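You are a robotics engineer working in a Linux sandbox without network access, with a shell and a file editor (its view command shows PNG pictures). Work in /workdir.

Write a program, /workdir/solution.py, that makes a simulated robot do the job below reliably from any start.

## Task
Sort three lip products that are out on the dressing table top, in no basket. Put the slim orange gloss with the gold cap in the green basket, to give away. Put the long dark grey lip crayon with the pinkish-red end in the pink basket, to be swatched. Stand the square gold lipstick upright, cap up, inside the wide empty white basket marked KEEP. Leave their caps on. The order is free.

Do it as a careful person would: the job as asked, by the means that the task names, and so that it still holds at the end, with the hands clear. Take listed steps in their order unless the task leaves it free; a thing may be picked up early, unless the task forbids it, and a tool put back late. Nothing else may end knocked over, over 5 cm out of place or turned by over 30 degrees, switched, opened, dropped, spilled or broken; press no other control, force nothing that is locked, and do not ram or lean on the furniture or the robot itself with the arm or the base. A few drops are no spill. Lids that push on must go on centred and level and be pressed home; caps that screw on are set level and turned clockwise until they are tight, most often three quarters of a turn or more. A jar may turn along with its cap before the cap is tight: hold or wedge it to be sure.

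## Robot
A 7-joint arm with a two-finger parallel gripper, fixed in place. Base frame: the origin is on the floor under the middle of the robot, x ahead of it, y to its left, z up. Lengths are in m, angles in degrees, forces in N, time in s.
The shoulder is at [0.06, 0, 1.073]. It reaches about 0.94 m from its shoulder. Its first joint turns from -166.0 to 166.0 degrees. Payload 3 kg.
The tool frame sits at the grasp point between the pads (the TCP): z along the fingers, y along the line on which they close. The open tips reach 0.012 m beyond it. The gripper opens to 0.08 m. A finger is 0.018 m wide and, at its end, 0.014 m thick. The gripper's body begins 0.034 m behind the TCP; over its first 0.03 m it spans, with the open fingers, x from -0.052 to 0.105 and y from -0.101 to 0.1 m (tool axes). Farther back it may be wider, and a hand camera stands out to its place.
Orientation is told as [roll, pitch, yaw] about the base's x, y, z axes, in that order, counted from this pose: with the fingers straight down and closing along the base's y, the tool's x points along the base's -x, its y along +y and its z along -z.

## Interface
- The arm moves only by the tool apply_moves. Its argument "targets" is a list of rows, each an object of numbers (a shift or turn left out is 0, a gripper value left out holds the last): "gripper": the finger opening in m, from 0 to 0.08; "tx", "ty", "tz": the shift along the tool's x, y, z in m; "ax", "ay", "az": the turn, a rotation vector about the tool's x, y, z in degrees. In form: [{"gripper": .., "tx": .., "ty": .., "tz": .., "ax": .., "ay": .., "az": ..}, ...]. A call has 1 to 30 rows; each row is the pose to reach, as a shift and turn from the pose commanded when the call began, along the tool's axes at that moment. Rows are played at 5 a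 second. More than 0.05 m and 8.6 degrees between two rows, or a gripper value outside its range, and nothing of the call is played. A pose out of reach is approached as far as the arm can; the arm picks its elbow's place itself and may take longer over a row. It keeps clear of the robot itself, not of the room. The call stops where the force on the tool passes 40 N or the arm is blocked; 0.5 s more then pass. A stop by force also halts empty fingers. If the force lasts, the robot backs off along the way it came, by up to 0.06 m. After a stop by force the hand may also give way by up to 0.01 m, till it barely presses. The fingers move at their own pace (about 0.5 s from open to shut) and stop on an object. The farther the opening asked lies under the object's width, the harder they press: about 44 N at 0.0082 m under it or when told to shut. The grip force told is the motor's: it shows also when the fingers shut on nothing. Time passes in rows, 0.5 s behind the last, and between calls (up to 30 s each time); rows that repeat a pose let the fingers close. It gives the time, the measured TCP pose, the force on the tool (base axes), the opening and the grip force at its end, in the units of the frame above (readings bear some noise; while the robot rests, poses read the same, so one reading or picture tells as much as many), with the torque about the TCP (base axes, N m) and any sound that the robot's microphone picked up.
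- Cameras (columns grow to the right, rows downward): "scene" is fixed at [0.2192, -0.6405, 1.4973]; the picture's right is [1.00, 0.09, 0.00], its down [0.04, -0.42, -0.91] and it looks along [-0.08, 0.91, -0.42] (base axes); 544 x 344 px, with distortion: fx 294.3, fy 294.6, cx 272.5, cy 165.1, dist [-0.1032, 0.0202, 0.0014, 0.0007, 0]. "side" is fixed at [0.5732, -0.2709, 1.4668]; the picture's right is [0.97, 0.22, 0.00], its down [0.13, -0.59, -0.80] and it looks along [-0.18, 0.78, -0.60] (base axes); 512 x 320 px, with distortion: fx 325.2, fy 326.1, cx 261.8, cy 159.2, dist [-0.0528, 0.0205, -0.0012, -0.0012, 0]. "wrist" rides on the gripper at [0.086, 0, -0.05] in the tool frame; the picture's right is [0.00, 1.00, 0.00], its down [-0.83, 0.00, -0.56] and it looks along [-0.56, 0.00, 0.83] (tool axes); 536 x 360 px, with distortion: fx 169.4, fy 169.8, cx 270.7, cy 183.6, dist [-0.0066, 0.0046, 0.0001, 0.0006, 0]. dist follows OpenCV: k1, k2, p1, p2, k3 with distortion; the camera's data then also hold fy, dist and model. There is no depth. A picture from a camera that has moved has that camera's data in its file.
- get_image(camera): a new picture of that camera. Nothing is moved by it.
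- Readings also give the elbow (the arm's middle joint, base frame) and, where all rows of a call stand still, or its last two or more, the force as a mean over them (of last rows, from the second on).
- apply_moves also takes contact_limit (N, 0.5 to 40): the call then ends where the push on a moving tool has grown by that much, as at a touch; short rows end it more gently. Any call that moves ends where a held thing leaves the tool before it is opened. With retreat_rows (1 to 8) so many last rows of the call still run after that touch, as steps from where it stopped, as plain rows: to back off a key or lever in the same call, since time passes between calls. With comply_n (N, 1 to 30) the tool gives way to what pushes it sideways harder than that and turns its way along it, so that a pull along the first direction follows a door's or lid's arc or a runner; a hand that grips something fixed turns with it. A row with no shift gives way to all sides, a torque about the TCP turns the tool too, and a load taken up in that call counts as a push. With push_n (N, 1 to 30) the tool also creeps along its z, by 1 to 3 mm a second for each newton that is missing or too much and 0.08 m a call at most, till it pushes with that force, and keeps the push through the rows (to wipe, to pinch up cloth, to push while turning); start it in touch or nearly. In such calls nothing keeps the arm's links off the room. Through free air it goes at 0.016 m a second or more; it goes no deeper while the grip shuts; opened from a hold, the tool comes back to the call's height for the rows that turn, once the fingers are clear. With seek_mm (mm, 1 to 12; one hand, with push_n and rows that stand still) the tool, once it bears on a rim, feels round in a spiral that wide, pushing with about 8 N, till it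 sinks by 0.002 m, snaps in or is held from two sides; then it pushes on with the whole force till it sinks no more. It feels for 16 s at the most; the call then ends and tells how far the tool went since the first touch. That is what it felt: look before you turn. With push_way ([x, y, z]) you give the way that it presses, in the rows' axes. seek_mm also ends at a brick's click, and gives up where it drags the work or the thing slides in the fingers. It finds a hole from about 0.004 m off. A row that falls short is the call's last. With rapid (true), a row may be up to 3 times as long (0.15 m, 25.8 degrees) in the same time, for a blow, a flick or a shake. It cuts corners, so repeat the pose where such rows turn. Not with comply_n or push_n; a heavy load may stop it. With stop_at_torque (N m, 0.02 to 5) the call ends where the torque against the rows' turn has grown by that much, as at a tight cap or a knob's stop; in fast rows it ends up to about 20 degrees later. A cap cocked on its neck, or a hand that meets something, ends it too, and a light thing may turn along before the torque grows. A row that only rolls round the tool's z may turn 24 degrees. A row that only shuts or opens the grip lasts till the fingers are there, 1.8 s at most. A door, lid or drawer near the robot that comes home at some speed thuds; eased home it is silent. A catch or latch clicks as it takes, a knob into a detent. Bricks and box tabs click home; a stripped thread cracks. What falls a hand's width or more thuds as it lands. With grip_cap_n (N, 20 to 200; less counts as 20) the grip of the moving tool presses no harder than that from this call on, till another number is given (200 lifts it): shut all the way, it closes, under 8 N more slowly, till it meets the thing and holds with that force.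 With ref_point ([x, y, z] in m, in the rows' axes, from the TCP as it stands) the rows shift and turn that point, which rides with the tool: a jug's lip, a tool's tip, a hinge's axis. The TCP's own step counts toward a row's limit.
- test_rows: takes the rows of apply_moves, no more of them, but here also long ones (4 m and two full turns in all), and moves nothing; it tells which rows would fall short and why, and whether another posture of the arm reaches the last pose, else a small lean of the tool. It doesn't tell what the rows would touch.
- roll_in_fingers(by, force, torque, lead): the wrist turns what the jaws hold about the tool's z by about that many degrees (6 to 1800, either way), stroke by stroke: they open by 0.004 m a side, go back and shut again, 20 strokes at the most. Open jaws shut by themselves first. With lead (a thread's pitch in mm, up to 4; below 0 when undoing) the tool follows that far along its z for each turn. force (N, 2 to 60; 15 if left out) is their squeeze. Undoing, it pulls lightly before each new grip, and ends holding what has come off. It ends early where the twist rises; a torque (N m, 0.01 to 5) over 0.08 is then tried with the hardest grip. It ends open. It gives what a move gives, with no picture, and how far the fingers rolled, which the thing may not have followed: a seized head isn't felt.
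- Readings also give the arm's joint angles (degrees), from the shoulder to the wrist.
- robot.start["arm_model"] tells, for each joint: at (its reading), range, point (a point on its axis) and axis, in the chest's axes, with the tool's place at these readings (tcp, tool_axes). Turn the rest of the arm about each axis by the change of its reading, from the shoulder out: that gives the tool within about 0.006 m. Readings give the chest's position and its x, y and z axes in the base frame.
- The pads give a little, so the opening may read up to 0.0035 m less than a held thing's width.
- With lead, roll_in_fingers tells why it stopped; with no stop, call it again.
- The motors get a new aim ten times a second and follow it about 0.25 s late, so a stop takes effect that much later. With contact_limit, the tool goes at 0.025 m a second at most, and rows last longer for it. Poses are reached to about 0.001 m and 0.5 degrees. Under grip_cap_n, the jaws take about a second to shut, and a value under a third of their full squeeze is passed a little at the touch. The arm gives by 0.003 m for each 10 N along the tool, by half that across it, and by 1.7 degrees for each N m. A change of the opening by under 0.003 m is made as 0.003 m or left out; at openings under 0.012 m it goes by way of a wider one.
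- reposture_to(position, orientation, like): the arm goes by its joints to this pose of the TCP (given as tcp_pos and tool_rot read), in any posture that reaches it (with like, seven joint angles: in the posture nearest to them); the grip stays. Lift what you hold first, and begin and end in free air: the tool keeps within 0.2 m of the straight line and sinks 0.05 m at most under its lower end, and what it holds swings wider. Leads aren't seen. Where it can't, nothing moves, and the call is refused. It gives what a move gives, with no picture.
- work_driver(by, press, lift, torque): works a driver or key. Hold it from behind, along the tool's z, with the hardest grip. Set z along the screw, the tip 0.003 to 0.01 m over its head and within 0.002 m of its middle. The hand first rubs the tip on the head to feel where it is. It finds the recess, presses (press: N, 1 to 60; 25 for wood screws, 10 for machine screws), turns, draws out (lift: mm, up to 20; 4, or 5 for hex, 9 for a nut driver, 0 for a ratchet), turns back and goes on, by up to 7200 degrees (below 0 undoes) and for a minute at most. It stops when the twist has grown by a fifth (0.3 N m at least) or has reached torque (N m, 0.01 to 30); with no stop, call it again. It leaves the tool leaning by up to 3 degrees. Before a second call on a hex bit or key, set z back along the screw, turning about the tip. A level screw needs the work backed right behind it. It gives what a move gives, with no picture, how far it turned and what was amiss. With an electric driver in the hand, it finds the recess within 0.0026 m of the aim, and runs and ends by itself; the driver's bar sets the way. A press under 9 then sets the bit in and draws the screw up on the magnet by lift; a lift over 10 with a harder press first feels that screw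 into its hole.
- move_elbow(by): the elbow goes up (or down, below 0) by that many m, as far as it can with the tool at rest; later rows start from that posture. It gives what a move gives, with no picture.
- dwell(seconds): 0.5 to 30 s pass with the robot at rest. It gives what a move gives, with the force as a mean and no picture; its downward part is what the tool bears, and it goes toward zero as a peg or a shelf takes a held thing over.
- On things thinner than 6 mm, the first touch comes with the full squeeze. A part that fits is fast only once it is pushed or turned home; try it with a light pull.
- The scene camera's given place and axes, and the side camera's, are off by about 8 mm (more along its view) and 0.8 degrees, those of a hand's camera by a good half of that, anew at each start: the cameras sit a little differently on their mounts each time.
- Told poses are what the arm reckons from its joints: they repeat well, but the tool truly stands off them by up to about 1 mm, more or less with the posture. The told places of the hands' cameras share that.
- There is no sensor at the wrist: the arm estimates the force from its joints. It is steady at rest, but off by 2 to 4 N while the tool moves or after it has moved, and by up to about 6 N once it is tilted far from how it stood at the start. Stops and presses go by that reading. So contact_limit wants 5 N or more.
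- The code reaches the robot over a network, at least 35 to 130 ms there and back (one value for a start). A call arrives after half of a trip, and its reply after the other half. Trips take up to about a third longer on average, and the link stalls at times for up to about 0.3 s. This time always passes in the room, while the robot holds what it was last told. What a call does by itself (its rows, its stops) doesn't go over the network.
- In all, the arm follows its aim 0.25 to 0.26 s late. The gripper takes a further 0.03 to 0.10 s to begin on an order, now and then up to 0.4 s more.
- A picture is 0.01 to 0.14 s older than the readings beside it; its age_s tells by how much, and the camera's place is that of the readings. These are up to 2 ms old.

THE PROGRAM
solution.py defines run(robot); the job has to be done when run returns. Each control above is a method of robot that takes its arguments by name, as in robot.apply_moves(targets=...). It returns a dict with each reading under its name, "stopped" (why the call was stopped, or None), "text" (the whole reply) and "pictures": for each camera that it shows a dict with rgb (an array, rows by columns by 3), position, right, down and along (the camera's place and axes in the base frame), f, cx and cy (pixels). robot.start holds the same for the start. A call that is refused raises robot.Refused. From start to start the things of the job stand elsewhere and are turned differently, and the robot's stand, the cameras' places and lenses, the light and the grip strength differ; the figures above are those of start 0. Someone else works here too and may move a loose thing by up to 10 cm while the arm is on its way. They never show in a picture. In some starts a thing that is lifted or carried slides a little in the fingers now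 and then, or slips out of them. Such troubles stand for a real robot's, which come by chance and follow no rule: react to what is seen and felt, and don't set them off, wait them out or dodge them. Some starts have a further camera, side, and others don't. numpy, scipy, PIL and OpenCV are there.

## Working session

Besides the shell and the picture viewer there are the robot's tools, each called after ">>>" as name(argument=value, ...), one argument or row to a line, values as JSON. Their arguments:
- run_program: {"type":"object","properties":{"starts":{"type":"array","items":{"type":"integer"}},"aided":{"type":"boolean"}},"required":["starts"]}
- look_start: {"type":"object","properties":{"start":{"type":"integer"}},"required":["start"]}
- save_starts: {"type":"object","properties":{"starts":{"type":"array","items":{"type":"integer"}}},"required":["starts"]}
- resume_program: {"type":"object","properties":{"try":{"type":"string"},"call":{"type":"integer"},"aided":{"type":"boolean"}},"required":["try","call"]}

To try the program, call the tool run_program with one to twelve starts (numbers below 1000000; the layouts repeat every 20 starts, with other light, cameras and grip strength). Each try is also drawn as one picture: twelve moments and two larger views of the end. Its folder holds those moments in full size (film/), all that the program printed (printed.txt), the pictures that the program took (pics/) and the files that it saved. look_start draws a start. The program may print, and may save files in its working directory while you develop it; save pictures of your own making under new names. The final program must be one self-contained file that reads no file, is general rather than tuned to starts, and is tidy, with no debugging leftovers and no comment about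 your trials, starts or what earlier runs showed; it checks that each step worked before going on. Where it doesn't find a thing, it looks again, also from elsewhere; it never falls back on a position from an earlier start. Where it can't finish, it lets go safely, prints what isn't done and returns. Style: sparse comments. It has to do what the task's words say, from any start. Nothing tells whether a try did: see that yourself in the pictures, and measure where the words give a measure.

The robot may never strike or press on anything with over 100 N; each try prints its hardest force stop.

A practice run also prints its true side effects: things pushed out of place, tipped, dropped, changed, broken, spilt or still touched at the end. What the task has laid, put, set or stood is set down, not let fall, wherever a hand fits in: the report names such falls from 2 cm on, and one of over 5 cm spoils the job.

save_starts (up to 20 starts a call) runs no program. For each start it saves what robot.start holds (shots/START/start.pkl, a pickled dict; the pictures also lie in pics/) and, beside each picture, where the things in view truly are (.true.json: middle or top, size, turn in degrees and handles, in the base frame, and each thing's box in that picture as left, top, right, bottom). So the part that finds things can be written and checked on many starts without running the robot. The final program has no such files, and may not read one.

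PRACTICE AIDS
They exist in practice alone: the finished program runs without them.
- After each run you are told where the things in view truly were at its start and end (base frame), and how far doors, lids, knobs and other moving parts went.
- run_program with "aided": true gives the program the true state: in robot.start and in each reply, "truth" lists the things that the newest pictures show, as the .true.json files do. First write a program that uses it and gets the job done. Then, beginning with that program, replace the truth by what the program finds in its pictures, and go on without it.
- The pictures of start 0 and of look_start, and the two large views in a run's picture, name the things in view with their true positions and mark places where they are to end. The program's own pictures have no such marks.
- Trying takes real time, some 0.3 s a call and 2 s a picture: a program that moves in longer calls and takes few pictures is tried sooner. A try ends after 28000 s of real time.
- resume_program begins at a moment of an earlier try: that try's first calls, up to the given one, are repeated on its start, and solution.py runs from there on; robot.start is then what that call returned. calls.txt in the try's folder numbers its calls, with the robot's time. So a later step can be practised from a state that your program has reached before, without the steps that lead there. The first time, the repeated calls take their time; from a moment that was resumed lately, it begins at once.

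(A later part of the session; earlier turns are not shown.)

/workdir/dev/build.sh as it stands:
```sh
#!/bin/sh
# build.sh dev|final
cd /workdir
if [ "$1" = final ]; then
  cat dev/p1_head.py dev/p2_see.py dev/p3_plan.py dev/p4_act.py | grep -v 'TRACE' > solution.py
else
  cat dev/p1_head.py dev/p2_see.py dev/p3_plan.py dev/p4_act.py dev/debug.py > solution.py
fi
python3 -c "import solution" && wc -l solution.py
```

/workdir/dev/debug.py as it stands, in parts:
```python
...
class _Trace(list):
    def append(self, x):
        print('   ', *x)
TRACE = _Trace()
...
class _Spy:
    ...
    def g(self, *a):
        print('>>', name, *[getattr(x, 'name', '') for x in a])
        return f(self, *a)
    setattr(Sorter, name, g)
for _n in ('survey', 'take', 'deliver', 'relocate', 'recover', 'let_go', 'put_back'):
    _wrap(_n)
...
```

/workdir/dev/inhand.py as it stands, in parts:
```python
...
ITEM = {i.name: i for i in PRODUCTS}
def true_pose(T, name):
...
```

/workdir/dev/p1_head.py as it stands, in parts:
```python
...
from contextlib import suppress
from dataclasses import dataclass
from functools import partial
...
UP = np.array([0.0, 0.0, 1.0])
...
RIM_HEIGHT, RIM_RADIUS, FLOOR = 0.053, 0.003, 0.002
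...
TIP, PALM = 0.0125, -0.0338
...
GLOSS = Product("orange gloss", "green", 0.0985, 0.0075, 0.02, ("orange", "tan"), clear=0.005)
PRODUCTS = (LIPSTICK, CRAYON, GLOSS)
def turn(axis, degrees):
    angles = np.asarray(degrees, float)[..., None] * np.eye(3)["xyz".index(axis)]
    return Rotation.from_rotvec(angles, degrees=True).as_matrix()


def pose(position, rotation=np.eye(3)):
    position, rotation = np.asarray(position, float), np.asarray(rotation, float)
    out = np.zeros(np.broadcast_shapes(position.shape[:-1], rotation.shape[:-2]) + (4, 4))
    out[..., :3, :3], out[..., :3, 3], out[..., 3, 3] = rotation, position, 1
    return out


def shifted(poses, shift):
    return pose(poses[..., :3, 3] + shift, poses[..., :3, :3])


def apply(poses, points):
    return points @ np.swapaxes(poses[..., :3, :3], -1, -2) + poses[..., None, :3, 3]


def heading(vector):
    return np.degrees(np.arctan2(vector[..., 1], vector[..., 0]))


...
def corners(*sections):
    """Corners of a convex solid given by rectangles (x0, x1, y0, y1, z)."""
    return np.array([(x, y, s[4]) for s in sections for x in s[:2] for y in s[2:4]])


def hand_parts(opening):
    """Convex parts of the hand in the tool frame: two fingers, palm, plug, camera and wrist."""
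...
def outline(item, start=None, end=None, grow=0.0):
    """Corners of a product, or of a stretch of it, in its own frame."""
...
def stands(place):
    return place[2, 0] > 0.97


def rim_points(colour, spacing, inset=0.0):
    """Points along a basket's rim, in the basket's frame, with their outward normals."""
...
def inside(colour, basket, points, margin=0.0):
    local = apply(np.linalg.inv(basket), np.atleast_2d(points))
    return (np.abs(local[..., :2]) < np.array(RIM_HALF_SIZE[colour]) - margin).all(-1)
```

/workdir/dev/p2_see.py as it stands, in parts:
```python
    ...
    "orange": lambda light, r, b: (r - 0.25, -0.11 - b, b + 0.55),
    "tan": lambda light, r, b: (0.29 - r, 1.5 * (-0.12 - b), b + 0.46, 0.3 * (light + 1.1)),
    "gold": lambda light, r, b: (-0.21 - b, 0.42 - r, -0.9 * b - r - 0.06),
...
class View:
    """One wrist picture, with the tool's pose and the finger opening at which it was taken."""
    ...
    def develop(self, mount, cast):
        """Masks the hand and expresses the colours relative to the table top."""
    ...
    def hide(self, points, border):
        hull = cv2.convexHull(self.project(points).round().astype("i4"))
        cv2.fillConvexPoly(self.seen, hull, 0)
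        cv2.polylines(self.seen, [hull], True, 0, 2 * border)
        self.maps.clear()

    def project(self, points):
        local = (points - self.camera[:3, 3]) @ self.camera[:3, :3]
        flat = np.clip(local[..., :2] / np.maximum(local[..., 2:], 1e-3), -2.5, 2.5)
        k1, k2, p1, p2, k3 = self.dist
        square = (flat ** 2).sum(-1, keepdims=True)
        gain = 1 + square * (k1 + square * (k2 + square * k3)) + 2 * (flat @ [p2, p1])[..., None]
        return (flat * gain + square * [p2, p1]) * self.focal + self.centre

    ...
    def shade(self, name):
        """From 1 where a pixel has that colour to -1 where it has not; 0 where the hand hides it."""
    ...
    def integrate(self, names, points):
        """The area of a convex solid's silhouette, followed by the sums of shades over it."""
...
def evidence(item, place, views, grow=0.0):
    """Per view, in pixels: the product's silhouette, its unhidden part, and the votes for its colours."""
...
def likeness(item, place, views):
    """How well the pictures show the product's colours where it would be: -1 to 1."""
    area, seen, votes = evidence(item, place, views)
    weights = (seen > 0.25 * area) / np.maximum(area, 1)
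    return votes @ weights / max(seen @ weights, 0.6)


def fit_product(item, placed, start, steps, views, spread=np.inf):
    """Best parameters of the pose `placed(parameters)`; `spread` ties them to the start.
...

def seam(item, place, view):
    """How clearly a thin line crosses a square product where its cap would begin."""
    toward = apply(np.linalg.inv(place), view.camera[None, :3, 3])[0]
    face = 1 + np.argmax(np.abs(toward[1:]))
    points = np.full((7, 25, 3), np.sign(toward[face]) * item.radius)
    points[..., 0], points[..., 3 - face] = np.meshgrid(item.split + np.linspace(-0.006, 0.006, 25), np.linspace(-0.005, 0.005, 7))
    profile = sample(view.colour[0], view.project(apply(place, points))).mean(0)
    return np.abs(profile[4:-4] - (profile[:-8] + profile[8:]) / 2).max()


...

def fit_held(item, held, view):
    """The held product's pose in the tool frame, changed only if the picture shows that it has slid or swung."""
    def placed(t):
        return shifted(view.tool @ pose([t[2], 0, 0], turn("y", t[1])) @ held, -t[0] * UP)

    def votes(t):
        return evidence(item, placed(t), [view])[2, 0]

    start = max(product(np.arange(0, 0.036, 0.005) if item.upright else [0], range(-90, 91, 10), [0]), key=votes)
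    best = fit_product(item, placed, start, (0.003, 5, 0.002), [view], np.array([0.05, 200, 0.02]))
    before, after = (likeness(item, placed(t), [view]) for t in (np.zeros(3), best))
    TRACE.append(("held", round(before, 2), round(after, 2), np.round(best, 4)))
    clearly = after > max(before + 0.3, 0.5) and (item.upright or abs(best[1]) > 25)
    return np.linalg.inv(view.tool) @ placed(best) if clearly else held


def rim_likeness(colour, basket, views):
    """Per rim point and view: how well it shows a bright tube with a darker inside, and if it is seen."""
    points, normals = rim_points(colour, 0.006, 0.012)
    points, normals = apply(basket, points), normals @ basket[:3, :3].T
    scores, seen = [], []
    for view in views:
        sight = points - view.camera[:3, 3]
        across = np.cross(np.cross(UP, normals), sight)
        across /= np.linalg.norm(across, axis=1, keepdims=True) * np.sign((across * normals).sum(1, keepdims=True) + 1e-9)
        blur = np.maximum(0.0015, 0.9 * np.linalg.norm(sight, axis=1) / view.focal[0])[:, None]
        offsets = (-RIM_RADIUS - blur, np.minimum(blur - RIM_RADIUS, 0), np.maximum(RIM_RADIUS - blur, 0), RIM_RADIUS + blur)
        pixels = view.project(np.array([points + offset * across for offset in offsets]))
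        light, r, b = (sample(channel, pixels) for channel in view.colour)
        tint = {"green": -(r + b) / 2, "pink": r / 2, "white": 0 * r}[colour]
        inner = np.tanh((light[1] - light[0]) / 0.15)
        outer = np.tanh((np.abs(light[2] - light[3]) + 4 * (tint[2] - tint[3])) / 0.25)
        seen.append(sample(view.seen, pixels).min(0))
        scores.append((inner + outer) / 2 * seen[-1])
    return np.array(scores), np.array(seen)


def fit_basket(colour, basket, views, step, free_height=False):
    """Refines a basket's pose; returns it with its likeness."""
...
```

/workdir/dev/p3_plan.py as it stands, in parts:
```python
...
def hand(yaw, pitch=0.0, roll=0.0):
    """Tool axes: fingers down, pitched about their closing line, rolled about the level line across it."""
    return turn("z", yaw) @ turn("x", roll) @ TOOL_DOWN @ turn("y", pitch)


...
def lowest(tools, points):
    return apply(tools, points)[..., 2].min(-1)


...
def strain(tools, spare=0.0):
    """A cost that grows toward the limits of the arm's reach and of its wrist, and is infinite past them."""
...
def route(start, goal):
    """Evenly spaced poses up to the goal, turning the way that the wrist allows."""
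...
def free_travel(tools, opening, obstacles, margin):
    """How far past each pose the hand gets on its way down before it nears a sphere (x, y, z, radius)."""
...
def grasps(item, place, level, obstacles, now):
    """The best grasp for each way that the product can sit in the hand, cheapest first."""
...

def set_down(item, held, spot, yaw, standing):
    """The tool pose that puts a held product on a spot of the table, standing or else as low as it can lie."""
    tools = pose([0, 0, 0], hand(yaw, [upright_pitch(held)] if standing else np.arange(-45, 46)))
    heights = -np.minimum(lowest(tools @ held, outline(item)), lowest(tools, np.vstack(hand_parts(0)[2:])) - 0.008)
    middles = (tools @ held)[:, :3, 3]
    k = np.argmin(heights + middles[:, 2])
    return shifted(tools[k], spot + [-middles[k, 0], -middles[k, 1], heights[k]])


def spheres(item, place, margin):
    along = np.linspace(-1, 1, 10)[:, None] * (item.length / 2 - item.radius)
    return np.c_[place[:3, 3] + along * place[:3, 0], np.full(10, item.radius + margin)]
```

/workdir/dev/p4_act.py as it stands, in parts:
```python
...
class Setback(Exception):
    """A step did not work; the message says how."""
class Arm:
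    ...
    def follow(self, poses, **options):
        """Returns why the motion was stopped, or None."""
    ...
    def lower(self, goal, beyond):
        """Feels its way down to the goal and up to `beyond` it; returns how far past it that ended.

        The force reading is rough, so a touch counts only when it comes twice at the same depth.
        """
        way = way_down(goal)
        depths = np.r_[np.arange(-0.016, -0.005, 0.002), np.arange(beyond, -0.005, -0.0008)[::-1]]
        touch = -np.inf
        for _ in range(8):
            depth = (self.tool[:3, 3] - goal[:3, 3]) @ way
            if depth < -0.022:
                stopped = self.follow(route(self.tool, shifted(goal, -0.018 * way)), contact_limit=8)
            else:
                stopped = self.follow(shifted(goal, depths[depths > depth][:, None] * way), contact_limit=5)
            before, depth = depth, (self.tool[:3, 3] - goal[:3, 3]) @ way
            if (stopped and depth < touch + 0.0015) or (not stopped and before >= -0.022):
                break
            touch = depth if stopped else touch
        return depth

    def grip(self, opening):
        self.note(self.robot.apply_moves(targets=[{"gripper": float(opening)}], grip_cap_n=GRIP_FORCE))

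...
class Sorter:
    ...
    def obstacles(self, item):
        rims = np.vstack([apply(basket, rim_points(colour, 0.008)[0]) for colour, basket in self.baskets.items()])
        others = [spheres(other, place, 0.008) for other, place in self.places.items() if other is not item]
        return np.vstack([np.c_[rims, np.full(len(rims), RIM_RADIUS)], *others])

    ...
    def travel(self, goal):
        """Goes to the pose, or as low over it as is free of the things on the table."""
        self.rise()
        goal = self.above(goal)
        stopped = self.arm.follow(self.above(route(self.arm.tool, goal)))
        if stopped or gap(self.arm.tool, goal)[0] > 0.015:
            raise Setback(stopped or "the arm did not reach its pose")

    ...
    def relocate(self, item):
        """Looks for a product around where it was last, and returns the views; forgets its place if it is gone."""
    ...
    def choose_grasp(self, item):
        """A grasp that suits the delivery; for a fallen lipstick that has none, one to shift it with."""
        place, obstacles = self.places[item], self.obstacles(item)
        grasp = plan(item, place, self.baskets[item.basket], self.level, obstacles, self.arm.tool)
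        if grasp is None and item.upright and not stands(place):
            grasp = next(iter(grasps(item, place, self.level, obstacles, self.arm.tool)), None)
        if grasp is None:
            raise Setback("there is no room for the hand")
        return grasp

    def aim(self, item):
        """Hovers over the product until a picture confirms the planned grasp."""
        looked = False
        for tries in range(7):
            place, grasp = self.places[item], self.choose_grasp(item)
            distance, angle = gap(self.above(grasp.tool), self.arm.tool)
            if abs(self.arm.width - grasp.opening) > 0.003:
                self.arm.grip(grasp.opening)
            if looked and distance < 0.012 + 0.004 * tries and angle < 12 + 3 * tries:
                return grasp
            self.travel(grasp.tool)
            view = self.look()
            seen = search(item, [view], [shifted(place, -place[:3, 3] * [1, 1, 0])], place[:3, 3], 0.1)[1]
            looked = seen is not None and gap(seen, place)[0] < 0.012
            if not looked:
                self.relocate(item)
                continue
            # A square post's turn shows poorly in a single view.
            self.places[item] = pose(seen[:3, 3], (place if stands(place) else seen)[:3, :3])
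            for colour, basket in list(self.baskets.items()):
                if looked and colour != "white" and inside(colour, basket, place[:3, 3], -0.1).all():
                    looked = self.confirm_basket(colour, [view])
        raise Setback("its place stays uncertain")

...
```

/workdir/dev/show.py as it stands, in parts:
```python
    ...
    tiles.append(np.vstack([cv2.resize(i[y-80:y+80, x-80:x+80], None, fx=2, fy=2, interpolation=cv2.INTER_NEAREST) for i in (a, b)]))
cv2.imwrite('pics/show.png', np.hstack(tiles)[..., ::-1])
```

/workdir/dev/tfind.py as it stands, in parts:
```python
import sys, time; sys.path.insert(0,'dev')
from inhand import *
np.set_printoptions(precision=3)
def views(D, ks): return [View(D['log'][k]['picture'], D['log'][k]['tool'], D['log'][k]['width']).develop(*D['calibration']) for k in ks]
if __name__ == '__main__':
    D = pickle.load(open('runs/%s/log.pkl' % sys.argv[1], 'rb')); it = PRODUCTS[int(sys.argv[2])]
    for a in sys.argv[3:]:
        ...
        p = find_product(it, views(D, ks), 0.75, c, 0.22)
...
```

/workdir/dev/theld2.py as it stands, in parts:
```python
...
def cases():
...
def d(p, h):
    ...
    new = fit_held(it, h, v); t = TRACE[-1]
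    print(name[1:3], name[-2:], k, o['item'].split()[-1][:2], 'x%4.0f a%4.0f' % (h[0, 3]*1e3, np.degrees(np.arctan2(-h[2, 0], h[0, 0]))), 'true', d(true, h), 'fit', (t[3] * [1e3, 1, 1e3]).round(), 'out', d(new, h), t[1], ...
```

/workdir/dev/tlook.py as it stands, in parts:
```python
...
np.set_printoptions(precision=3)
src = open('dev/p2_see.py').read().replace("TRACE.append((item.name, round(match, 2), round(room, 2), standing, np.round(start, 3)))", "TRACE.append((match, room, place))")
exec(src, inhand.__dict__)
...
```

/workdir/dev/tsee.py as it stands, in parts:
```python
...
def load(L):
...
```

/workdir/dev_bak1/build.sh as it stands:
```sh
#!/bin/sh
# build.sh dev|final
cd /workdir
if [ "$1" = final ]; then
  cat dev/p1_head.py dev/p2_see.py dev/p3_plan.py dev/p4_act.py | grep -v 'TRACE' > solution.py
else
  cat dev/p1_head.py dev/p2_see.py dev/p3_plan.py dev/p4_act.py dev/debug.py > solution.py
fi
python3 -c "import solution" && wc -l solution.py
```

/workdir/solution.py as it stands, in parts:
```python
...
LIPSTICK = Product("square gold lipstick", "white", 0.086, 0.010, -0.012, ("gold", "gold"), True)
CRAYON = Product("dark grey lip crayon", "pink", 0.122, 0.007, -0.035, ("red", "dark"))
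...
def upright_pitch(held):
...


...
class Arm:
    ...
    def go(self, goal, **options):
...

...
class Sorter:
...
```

```bash
cd /workdir; cat > /tmp/a.py <<'E'
import sys; sys.path.insert(0,'dev')
from theld2 import *
tiles=[]
for name,k,o,cal,true in cases():
    if o['item']!=GLOSS.name or (name[-2:] in ('58','65','95','67','38')): continue
    v=View(o['picture'],o['tool'],o['width']).develop(*cal)
    light,r,b=v.colour
    warm=np.clip((r-b-0.15)/0.1,-1,1)
    a=o['picture']['rgb']; m=np.dstack([((s+1)*127).astype('u1') for s in (v.shade('orange'),v.shade('tan'),warm*v.seen)])
    ims=[]
    for i in (a,m):
        im=cv2.resize(i[130:345,235:305],None,fx=2,fy=2,interpolation=cv2.INTER_NEAREST)
        h=cv2.convexHull(((v.project(apply(o['tool']@true,outline(GLOSS)))+.5-[235,130])*2).astype('i4')); cv2.polylines(im,[h],True,(0,255,0),1)
        ims.append(im)
    cv2.putText(ims[0],name[-2:],(2,14),0,.5,(255,255,0))
    tiles.append(np.vstack(ims))
cv2.imwrite('pics/show.png', np.hstack(tiles)[..., ::-1])
E
python3 /tmp/a.py
```

```text
(no output)
```

View /workdir/pics/show.png

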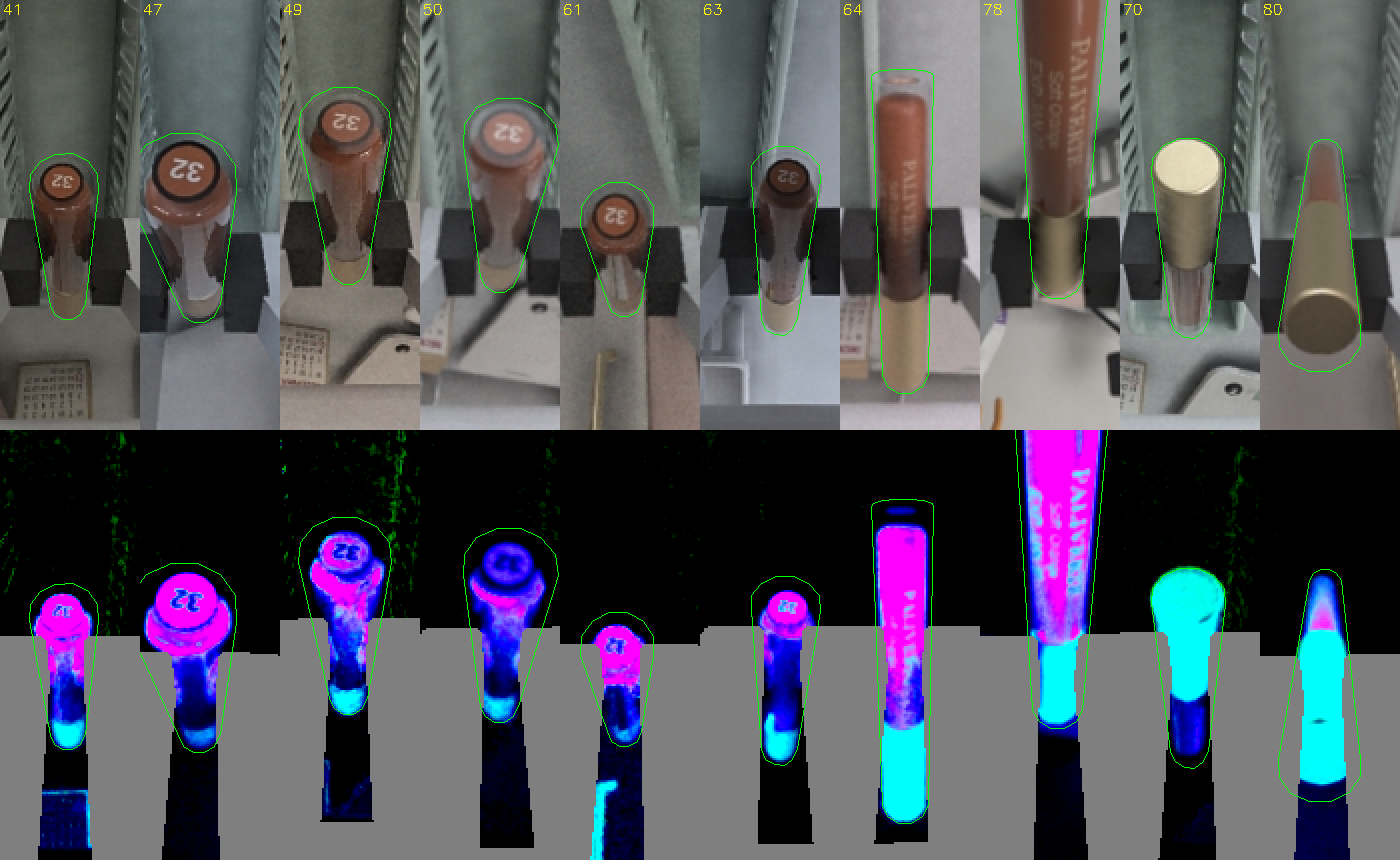

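```bash
cd /workdir; python3 - <<'E'
p='dev/p2_see.py'; s=open(p).read()
a=s.index('def fit_held'); b=s.index('def rim_likeness')
s=s[:a]+'''def fit_held(item, held, view):
    """The held product's pose in the tool frame, changed only if the picture shows that it has slid or swung."""
    def placed(t):
        return shifted(view.tool @ pose([t[2], 0, 0.007], turn("y", t[1])) @ shifted(held, [0, 0, -0.007]), -t[0] * UP)

    def votes(t):
        return evidence(item, placed(t), [view])[2, 0]

    if item.clear:  # At a grazing angle, glass washes out the colour behind it.
        item = replace(item, colours=("warm", item.colours[1]))
    start = max(product(np.arange(0, 0.036 if item.upright else 0.009, 0.004), range(-90, 91, 10), [0]), key=votes)
    best = fit_product(item, placed, start, (0.003, 5, 0.002), [view], np.array([0.05, 200, 0.02]))
    before, after = (likeness(item, placed(t), [view]) for t in (np.zeros(3), best))
    TRACE.append(("held", round(before, 2), round(after, 2), np.round(best, 4), int(votes(np.zeros(3))), int(votes(best))))
    clearly = after > max(before + 0.3, 0.5) and (item.upright or abs(best[1]) > 25)
    return np.linalg.inv(view.tool) @ placed(best) if clearly else held


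'''+s[b:]
s=s.replace('''    "tan": lambda''','''    "warm": lambda light, r, b: (r - b - 0.13,),
    "tan": lambda''')
open(p,'w').write(s)
p='dev/p1_head.py'; s=open(p).read()
s=s.replace('from dataclasses import dataclass','from dataclasses import dataclass, replace')
open(p,'w').write(s)
E
sed -i 's/t\[1\], t\[2\])$/t[1], t[2], t[4], t[5])/' dev/theld2.py; python3 dev/theld2.py all | grep -v ' cr '
```

```text
14 38 7 li x   3 a  99 true [ 0. -0. -0.] fit [ 3. -2. -0.] out [0. 0. 0.] 0.82 0.91 4034 4242
14 38 15 gl x  18 a-180 true [ 1. -1. -0.] fit [-0.  1.  0.] out [0. 0. 0.] 1.0 1.0 3507 3521
14 41 7 li x   6 a 108 true [ 7. 28. -2.] fit [28. -3. -0.] out [ 8. 27. -3.] 0.14 0.84 689 2907
14 41 8 li x  14 a 105 true [-1. -0.  1.] fit [-0.  0. -0.] out [0. 0. 0.] 0.87 0.85 2978 2930
14 41 19 gl x -16 a-171 true [-0.  2.  4.] fit [1. 3. 0.] out [0. 0. 0.] 0.73 0.85 1119 1192
14 47 7 li x   0 a  90 true [ 1. -0. -0.] fit [ 1. -1.  0.] out [0. 0. 0.] 0.9 0.94 5333 5471
14 47 15 gl x   2 a-162 true [-1.  0.  0.] fit [ 1. -0. -0.] out [0. 0. 0.] 0.67 0.68 1511 1568
14 49 7 li x   3 a  99 true [1. 1. 0.] fit [ 2. -0. -0.] out [0. 0. 0.] 0.84 0.92 3713 3909
14 49 15 gl x   2 a-162 true [1. 0. 0.] fit [ 1. -2.  0.] out [0. 0. 0.] 0.81 0.8 1596 1689
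14 50 7 li x   5 a 108 true [ 1. -0.  0.] fit [1. 0. 0.] out [0. 0. 0.] 0.92 0.93 4529 4575
14 50 15 gl x   2 a-162 true [1. 1. 0.] fit [ 2. -1.  0.] out [0. 0. 0.] 0.66 0.67 1306 1377
14 58 7 li x   3 a  99 true [ 1. -1. -0.] fit [ 0.  0. -0.] out [0. 0. 0.] 0.93 0.94 3511 3525
14 58 15 gl x  17 a 180 true [-1. -0.  0.] fit [-1.  1.  1.] out [0. 0. 0.] 0.95 0.94 2781 2800
15 60 16 li x -12 a  18 true [-0.  0. -0.] fit [-4.  6.  2.] out [0. 0. 0.] 0.59 0.67 1694 1822
15 62 10 li x   5 a 108 true [ 0.  2. -0.] fit [ 1. -0. -0.] out [0. 0. 0.] 0.89 0.93 5030 5125
15 69 13 li x -12 a  18 true [ 2. -2.  1.] fit [-4.  5.  2.] out [0. 0. 0.] 0.62 0.7 1810 2015
15 73 10 li x   4 a 135 true [ 2. -2. -0.] fit [ 2. -6.  1.] out [0. 0. 0.] 0.91 0.97 5923 6170
15 75 17 li x -12 a  18 true [ 1. -2.  1.] fit [-1.  7.  0.] out [2. 1. 7.] 0.53 0.86 1274 1632
16 61 10 li x   6 a 108 true [ 1. -4. -0.] fit [-2.  4.  0.] out [0. 0. 0.] 0.96 0.9 4951 4986
16 61 30 gl x -14 a-162 true [-3.  1.  0.] fit [-1.  1.  0.] out [0. 0. 0.] 0.59 0.7 661 711
16 63 10 li x   3 a  99 true [ 2. -0.  0.] fit [ 1. -0.  0.] out [0. 0. 0.] 0.88 0.91 4103 4179
16 63 30 gl x -16 a-171 true [-2.  1. -0.] fit [ 0. -1.  0.] out [0. 0. 0.] 0.67 0.63 1087 1045
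16 64 10 li x   2 a  99 true [-0.  1.  0.] fit [ 1.  1. -0.] out [0. 0. 0.] 0.88 0.91 3989 4073
16 64 30 gl x  -2 a 162 true [-1.  1. -0.] fit [-2.  3. -0.] out [0. 0. 0.] 0.95 1.0 3013 3099
16 78 10 li x   2 a  99 true [ 3. -5.  0.] fit [-3.  4. -0.] out [0. 0. 0.] 0.99 0.96 5046 5218
16 78 51 gl x  35 a 180 true [-4.  1.  0.] fit [-2.  5. -2.] out [0. 0. 0.] 0.78 0.8 4643 5014
17 65 17 gl x  16 a 171 true [-1. -1. -1.] fit [-1.  0. -0.] out [0. 0. 0.] 0.97 0.99 2976 3040
17 67 17 gl x  -2 a 162 true [ 1.  0. -2.] fit [-0.  4. -0.] out [0. 0. 0.] 0.95 0.99 2822 2830
17 70 25 gl x -16 a   9 true [ 3. -1. -0.] fit [3. 1. 1.] out [0. 0. 0.] 0.83 0.92 1521 1669
17 80 17 gl x -15 a  18 true [13. 17. 50.] fit [10. 49.  0.] out [0. 0. 0.] 0.75 0.97 996 1898
17 95 13 gl x  16 a 171 true [-1. -1.  0.] fit [-1.  3. -1.] out [0. 0. 0.] 0.96 0.99 3489 3592
```

```bash
cd /workdir; python3 - <<'E'
p='dev/p2_see.py'; s=open(p).read()
a=s.index('    before, after = (likeness(item, placed(t), [view])'); b=s.index('def rim_likeness')
s=s[:a]+'''    TRACE.append(("held", 0, round(likeness(item, placed(best), [view]), 2), np.round(best, 4), int(votes(np.zeros(3))), int(votes(best))))
    moved = (best[0] > 0.008 or abs(best[1]) > 12) and votes(best) > 1.15 * votes(np.zeros(3))
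    return np.linalg.inv(view.tool) @ placed(best) if moved and likeness(item, placed(best), [view]) > 0.5 else held


'''+s[b:]
open(p,'w').write(s)
E
python3 dev/theld2.py all | grep  ' cr \|out \[ *[1-9]' ; cat > /tmp/b.py <<'E'
# synthetic: pretend the remembered pose was different (undo a swing) and see if the fit finds the real one
import sys; sys.path.insert(0,'dev')
from theld2 import *
bad=0;n=0
for name,k,o,cal,true in cases():
    it=ITEM[o['item']]
    if it.upright: continue
    v = View(o['picture'], o['tool'], o['width']).develop(*cal); res=[]
    for a in (-60,-35,-20,20,35,60):
        h = pose([0,0,0.007],turn('y',a))@shifted(true,[0,0,-0.007-0.003])
        e=d(fit_held(it,h,v),true)[2]; res.append(e); n+=1; bad+=abs(e)>10
    if max(map(abs,res))>10: print(name,k,it.name,res)
print(bad,n)
E
python3 /tmp/b.py
```

```text
14 38 11 cr x   1 a-171 true [ 2. -1.  0.] fit [ 2. -0. -1.] out [0. 0. 0.] 0 0.92 3238 3474
14 41 7 li x   6 a 108 true [ 7. 28. -2.] fit [28. -3. -0.] out [ 8. 27. -3.] 0 0.84 689 2907
14 41 12 cr x   1 a-170 true [1. 1. 0.] fit [ 5.  0. -1.] out [0. 0. 0.] 0 0.87 2615 3249
14 47 11 cr x   1 a-171 true [ 2. -1.  0.] fit [2. 2. 2.] out [0. 0. 0.] 0 0.77 3680 4022
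14 49 11 cr x   1 a-171 true [ 2. -0. -0.] fit [3. 0. 0.] out [0. 0. 0.] 0 0.81 2896 3178
14 50 11 cr x  20 a -18 true [ 1.  0. -0.] fit [-0. -1. -0.] out [0. 0. 0.] 0 0.84 4763 4962
14 58 11 cr x   1 a-171 true [ 1. -0.  0.] fit [ 1.  1. -0.] out [0. 0. 0.] 0 0.92 2897 2986
16 61 20 cr x   1 a-171 true [ 0. -1.  0.] fit [ 2.  1. -1.] out [0. 0. 0.] 0 0.74 2692 2864
16 63 20 cr x   1 a-171 true [ 1. -1. -0.] fit [ 2. -1. -1.] out [0. 0. 0.] 0 0.92 3600 3777
16 64 20 cr x  -1 a 171 true [0. 1. 0.] fit [ 2.  2. -1.] out [0. 0. 0.] 0 0.85 3387 3565
16 78 58 cr x  -1 a-180 true [-0.  0.  0.] fit [ 2.  1. -0.] out [0. 0. 0.] 0 0.92 3969 4051
17 65 10 cr x  -2 a 162 true [-0. -0.  0.] fit [ 2.  2. -0.] out [0. 0. 0.] 0 0.79 2816 2815
17 67 10 cr x   1 a-171 true [ 1. -1. -0.] fit [ 1.  1. -0.] out [0. 0. 0.] 0 0.78 2973 3021
17 80 10 cr x -20 a-162 true [ 2. -1.  0.] fit [0. 2. 0.] out [0. 0. 0.] 0 0.78 1159 1263
17 80 17 gl x -15 a  18 true [13. 17. 50.] fit [10. 49.  0.] out [10. 20. 49.] 0 0.97 996 1898
016_start64 30 orange gloss [np.float64(3.0), np.float64(4.0), np.float64(-20.0), np.float64(3.0), np.float64(4.0), np.float64(3.0)]
017_start65 10 dark grey lip crayon [np.float64(-6.0), np.float64(-6.0), np.float64(-20.0), np.float64(-6.0), np.float64(-6.0), np.float64(-6.0)]
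017_start67 17 orange gloss [np.float64(4.0), np.float64(-35.0), np.float64(-20.0), np.float64(4.0), np.float64(7.0), np.float64(4.0)]
4 168
```

```bash
cd /workdir; sed -i 's/votes(best) > 1.15 \* votes/votes(best) > 1.08 * votes/' dev/p2_see.py; cat > dev/tconf.py <<'E'
import sys; sys.path.insert(0,'dev')
from inhand import *
np.set_printoptions(precision=2)
N = {'green':'give away basket','pink':'to swatch basket','white':'keep basket'}
def match(c,b,vs):
    s,n = rim_likeness(c,b,vs); return s.sum()/max(n.sum(),30)
shifts=[sg*d*np.eye(3)[a] for a in (0,1) for sg in (-1,1) for d in np.arange(0.012,0.105,0.003)]
rows=[]; rng=np.random.default_rng(0)
for f in sorted(glob.glob('runs/01[467]*/log.pkl')):
    D = pickle.load(open(f,'rb'))
    for k,o in enumerate(D['log'][:24]):
        if k<6: continue
        for c,n in N.items():
            t=o['T'].get(n)
            if not t or 'centre' not in t: continue
            b=pose([*t['centre'][:2],0.75],turn('z',t['yaw']))
            if not inside(c,b,o['tool'][:3,3],-0.1 if c!='white' and not o['item'] else 0).all() or o['tool'][2,3]>0.95: continue
            v=View(o['picture'],o['tool'],o['width']).develop(*D['calibration'])
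            if o['item']: v.hide(apply(v.tool@o['held'],outline(ITEM[o['item']])),3)
            res=[]
            for s in (0, rng.choice([-1,1])*rng.uniform(0.025,0.09)):
                b2,m=fit_basket(c,b@pose([s,0,0]),[v],0.002)
                res+= [m, max(match(c,b2@pose(x),[v]) for x in shifts)-m]
            rows.append((c,bool(o['item']),*res,f,k))
for c in N:
  for h in (True,False):
    a=np.array([r[2:6] for r in rows if r[0]==c and r[1]==h])
    if len(a): print(c,h,len(a),'match',np.percentile(a[:,0],[0,10,50]),'rival-match',np.percentile(a[:,1],[50,90,100]),'| shifted match',np.percentile(a[:,2],[10,50,90]),'rival-match',np.percentile(a[:,3],[0,10,25,50]))
E
python3 dev/tconf.py
```

```text
green True 10 match [0.62 0.66 0.76] rival-match [-0.    0.02  0.06] | shifted match [0.56 0.68 0.75] rival-match [-0.    0.    0.02  0.06]
green False 26 match [0.69 0.72 0.79] rival-match [-0.11 -0.04 -0.02] | shifted match [0.46 0.57 0.73] rival-match [0.   0.06 0.16 0.2 ]
pink True 17 match [0.74 0.75 0.79] rival-match [-0.    0.01  0.08] | shifted match [0.49 0.69 0.76] rival-match [0.05 0.06 0.07 0.12]
pink False 42 match [0.6  0.69 0.82] rival-match [-0.13 -0.06 -0.04] | shifted match [0.46 0.58 0.69] rival-match [0.04 0.1  0.17 0.2 ]
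white True 18 match [0.57 0.59 0.65] rival-match [-0.13 -0.06 -0.02] | shifted match [0.32 0.4  0.54] rival-match [0.05 0.09 0.13 0.2 ]
white False 14 match [0.52 0.57 0.63] rival-match [-0.12 -0.1  -0.07] | shifted match [0.34 0.38 0.45] rival-match [0.13 0.16 0.18 0.23]
```

```bash
cd /workdir; python3 - <<'E'
p='dev/p2_see.py'; s=open(p).read()
s=s.replace('''def seam(item, place, view):''','''def vacant(point, views):
    """Whether the pictures show free table top around a point."""
    patch = point + corners((-0.007, 0.007, -0.007, 0.007, 0))
    _, seen, votes = sum(view.integrate(("any", "pale"), patch) for view in views)
    return votes > 0.3 * seen > 0


def seam(item, place, view):''')
open(p,'w').write(s)

p='dev/p3_plan.py'; s=open(p).read()
s=s.replace('''def set_down(item''','''def push(item, place, level, obstacles, passable):
    """First and last pose of the shut hand that slides a lying product lengthwise to where it can be grasped; or None."""
    along = turn("z", heading(place[:3, 0]))
    side, yaw, pitch = np.array(list(product(np.linspace(-0.012, 0.012, 9), (-90, 90), range(-39, 40, 13)))).T
    axes, parts = along @ hand(yaw, pitch), hand_parts(0)
    tools = pose(place[:3, 3] + side[:, None] * along[:, 1] - TIP * axes[:, :, 2], axes)
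    tools = shifted(tools, (level + 0.002 - lowest(tools, np.vstack(parts[:2])))[:, None] * UP)
    best, limit = None, np.inf
    for way in (along[:, 0], -along[:, 0]):
        starts = shifted(tools, -(item.length / 2 + 0.028) * way)
        costs = np.where(lowest(starts, np.vstack(parts[2:])) > level + 0.006, strain(starts) + (side / 0.005) ** 2, np.inf)
        for stroke in np.arange(0, 0.17, 0.015):
            ends, goal = shifted(starts, stroke * way), shifted(place, (stroke - 0.01) * way)
            costs[(free_travel(ends, 0, obstacles, 0.001) < 0) | np.isinf(strain(ends))] = np.inf
            if stroke < 0.025:
                continue
            if not passable(goal[:3, 3] + item.length / 2 * way):
                break
            k = costs.argmin()
            cost = costs[k] + stroke / 0.015 + min((move.cost for move in grasps(item, goal, level, obstacles, ends[k])), default=np.inf)
            if cost < limit:
                best, limit = (starts[k], ends[k]), cost
    return best


def set_down(item''')
open(p,'w').write(s)

p='dev/p4_act.py'; s=open(p).read()
s=s.replace('''        if grasp is None:
            raise Setback("there is no room for the hand")
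        return grasp
''','''        return grasp

    def nudge(self, item):
        """Slides a hemmed-in product over free table top until there is room for the hand."""
        def passable(point):
            return vacant(point, views) and not any(inside(*basket, point, 0.004).all() for basket in self.baskets.items())

        views = self.relocate(item)
        place = self.places[item]
        stroke = None if stands(place) else push(item, place, self.level, self.obstacles(item), passable)
        if stroke is None:
            raise Setback("there is no room for the hand")
        self.arm.grip(0)
        self.travel(stroke[0])
        if self.arm.lower(stroke[0], 0) < -0.004:
            raise Setback("the hand met something on its way down")
        self.arm.follow(route(*stroke), contact_limit=8)
        self.relocate(item)
''')
s=s.replace('''            place, grasp = self.places[item], self.choose_grasp(item)
''','''            place, grasp = self.places[item], self.choose_grasp(item)
            if grasp is None:
                self.nudge(item)
                looked = False
                continue
''')
s=s.replace('''spheres(other, place, 0.008) for''','''spheres(other, place, 0.003 + 0.005 * stands(place)) for''')
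s=s.replace('''        touch = -np.inf
''','''        touch, width = -np.inf, self.width
''')
s=s.replace('''            if (stopped and depth < touch + 0.0015) or (not stopped and before >= -0.022):
''','''            if (depth < touch + 0.0015 if stopped else before >= -0.022) or self.width < width - 0.005:
''')
open(p,'w').write(s)
p='dev/debug.py'; s=open(p).read()
s=s.replace("'let_go', 'put_back'","'let_go', 'put_back', 'nudge'")
open(p,'w').write(s)
E
cat > dev/tpush.py <<'E'
import sys; sys.path.insert(0,'dev')
from tfind import *
N = {'green':'give away basket','pink':'to swatch basket','white':'keep basket'}
D = pickle.load(open('runs/%s/log.pkl' % sys.argv[1], 'rb')); it = PRODUCTS[int(sys.argv[2])]; ks = list(map(int, sys.argv[3].split(',')))
vs = views(D, ks); o = D['log'][ks[-1]]; B = o['baskets']
P = {}
for i in PRODUCTS:
    c, ax = true_pose(o['T'], i.name); P[i] = pose(c, turn('z', heading(ax)) @ turn('y', -np.degrees(np.arcsin(ax[2]))))
rims = np.vstack([apply(b, rim_points(c, 0.008)[0]) for c, b in B.items()])
O = np.vstack([np.c_[rims, np.full(len(rims), RIM_RADIUS)]] + [spheres(i, p, 0.003 + 0.005*stands(p)) for i, p in P.items() if i is not it])
print('grasps', [round(g.cost,1) for g in grasps(it, P[it], .75, O, np.eye(4))[:3]])
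def passable(pt):
    r = vacant(pt, vs), not any(inside(*b, pt, 0.004).all() for b in B.items()); print('   ', pt, r); return all(r)
t0 = time.time(); s = push(it, P[it], .75, O, passable); print(time.time() - t0)
if s: print(P[it][:3, 3], s[0][:3, 3], s[1][:3, 3], s[0][:3, 2])
E
python3 dev/tpush.py 017_start70 1 7,8; python3 dev/tpush.py 017_start74 1 7,8
```

```text
grasps []
    [0.152 0.784 0.757] (np.True_, True)
    [0.167 0.787 0.757] (np.True_, True)
    [0.181 0.79  0.757] (np.True_, True)
    [0.196 0.792 0.757] (np.True_, True)
    [0.211 0.795 0.757] (np.True_, True)
    [0.226 0.797 0.757] (np.True_, True)
    [0.24  0.8   0.757] (np.True_, True)
    [0.255 0.803 0.757] (np.True_, True)
    [0.27  0.805 0.757] (np.True_, True)
    [0.285 0.808 0.757] (np.True_, True)
    [-0.008  0.756  0.757] (np.False_, True)
5.914524078369141
[0.072 0.77  0.757] [-0.016  0.755  0.764] [0.147 0.784 0.764] [ 0.  0. -1.]
grasps [np.float64(20.9), np.float64(20.9), np.float64(21.5)]
    [0.303 0.64  0.757] (np.True_, True)
    [0.315 0.648 0.757] (np.True_, True)
    [0.328 0.657 0.757] (np.True_, True)
    [0.34  0.665 0.757] (np.True_, True)
    [0.353 0.673 0.757] (np.True_, True)
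    [0.366 0.681 0.757] (np.True_, True)
    [0.378 0.689 0.757] (np.True_, False)
    [0.167 0.552 0.757] (np.True_, True)
    [0.154 0.544 0.757] (np.True_, True)
    [0.142 0.536 0.757] (np.True_, True)
    [0.129 0.527 0.757] (np.True_, True)
    [0.116 0.519 0.757] (np.False_, True)
7.676522970199585
[0.235 0.596 0.757] [0.162 0.545 0.764] [0.25  0.602 0.764] [ 0.  0. -1.]
```

```bash
cd /workdir; cat > dev/hook_wall.py <<'E'

# ---- practice hook: lets each rod go once right beside its basket's wall, or beside the other rod
_deliver, _dropped = Sorter.deliver, set()
def _drop(self, item):
    if item is not LIPSTICK and (id(self), item.name) not in _dropped:
        _dropped.add((id(self), item.name))
        rng = np.random.default_rng(int(self.arm.robot.start['pictures']['wrist']['rgb'].sum()) + len(item.name))
        basket = self.baskets[item.basket]
        side = np.sign((np.append(self.homes[item], 0) - basket[:3, 3]) @ basket[:3, 1])
        off = rng.uniform(0.011, 0.025)
        spot = basket[:3, 3] + side * (0.0385 + off) * basket[:3, 1] + 0.066 * UP
        yaw = heading(basket[:3, 0])
        if item is CRAYON and rng.random() < 0.35:
            g = self.places[GLOSS]; spot, yaw, off = g[:3, 3] - np.sign(g[0, 1] - g[1, 1]) * -0.0155 * g[:3, 1] + 0.02 * UP, heading(g[:3, 0]), -1
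        tools = [hand(yaw + k, upright_pitch(self.held) % 180 - 90) for k in (0, 180)]
        tool = min((pose(spot - t @ self.held[:3, 3], t) for t in tools), key=strain)
        self.travel(tool); self.arm.go(tool)
        self.arm.grip(0.02); self.arm.go(shifted(self.arm.tool, 0.03 * UP)); self.arm.grip(0)
        raise Setback("TEST drop at %.3f" % off)
    return _deliver(self, item)
Sorter.deliver = _drop
_sort = Sorter.sort
def _only(self, item):
    if item is not LIPSTICK: return _sort(self, item)
    self.done.add(item)
Sorter.sort = _only
E
dev/build.sh dev; cat dev/hook_wall.py >> solution.py
```

```text
1098 solution.py
```

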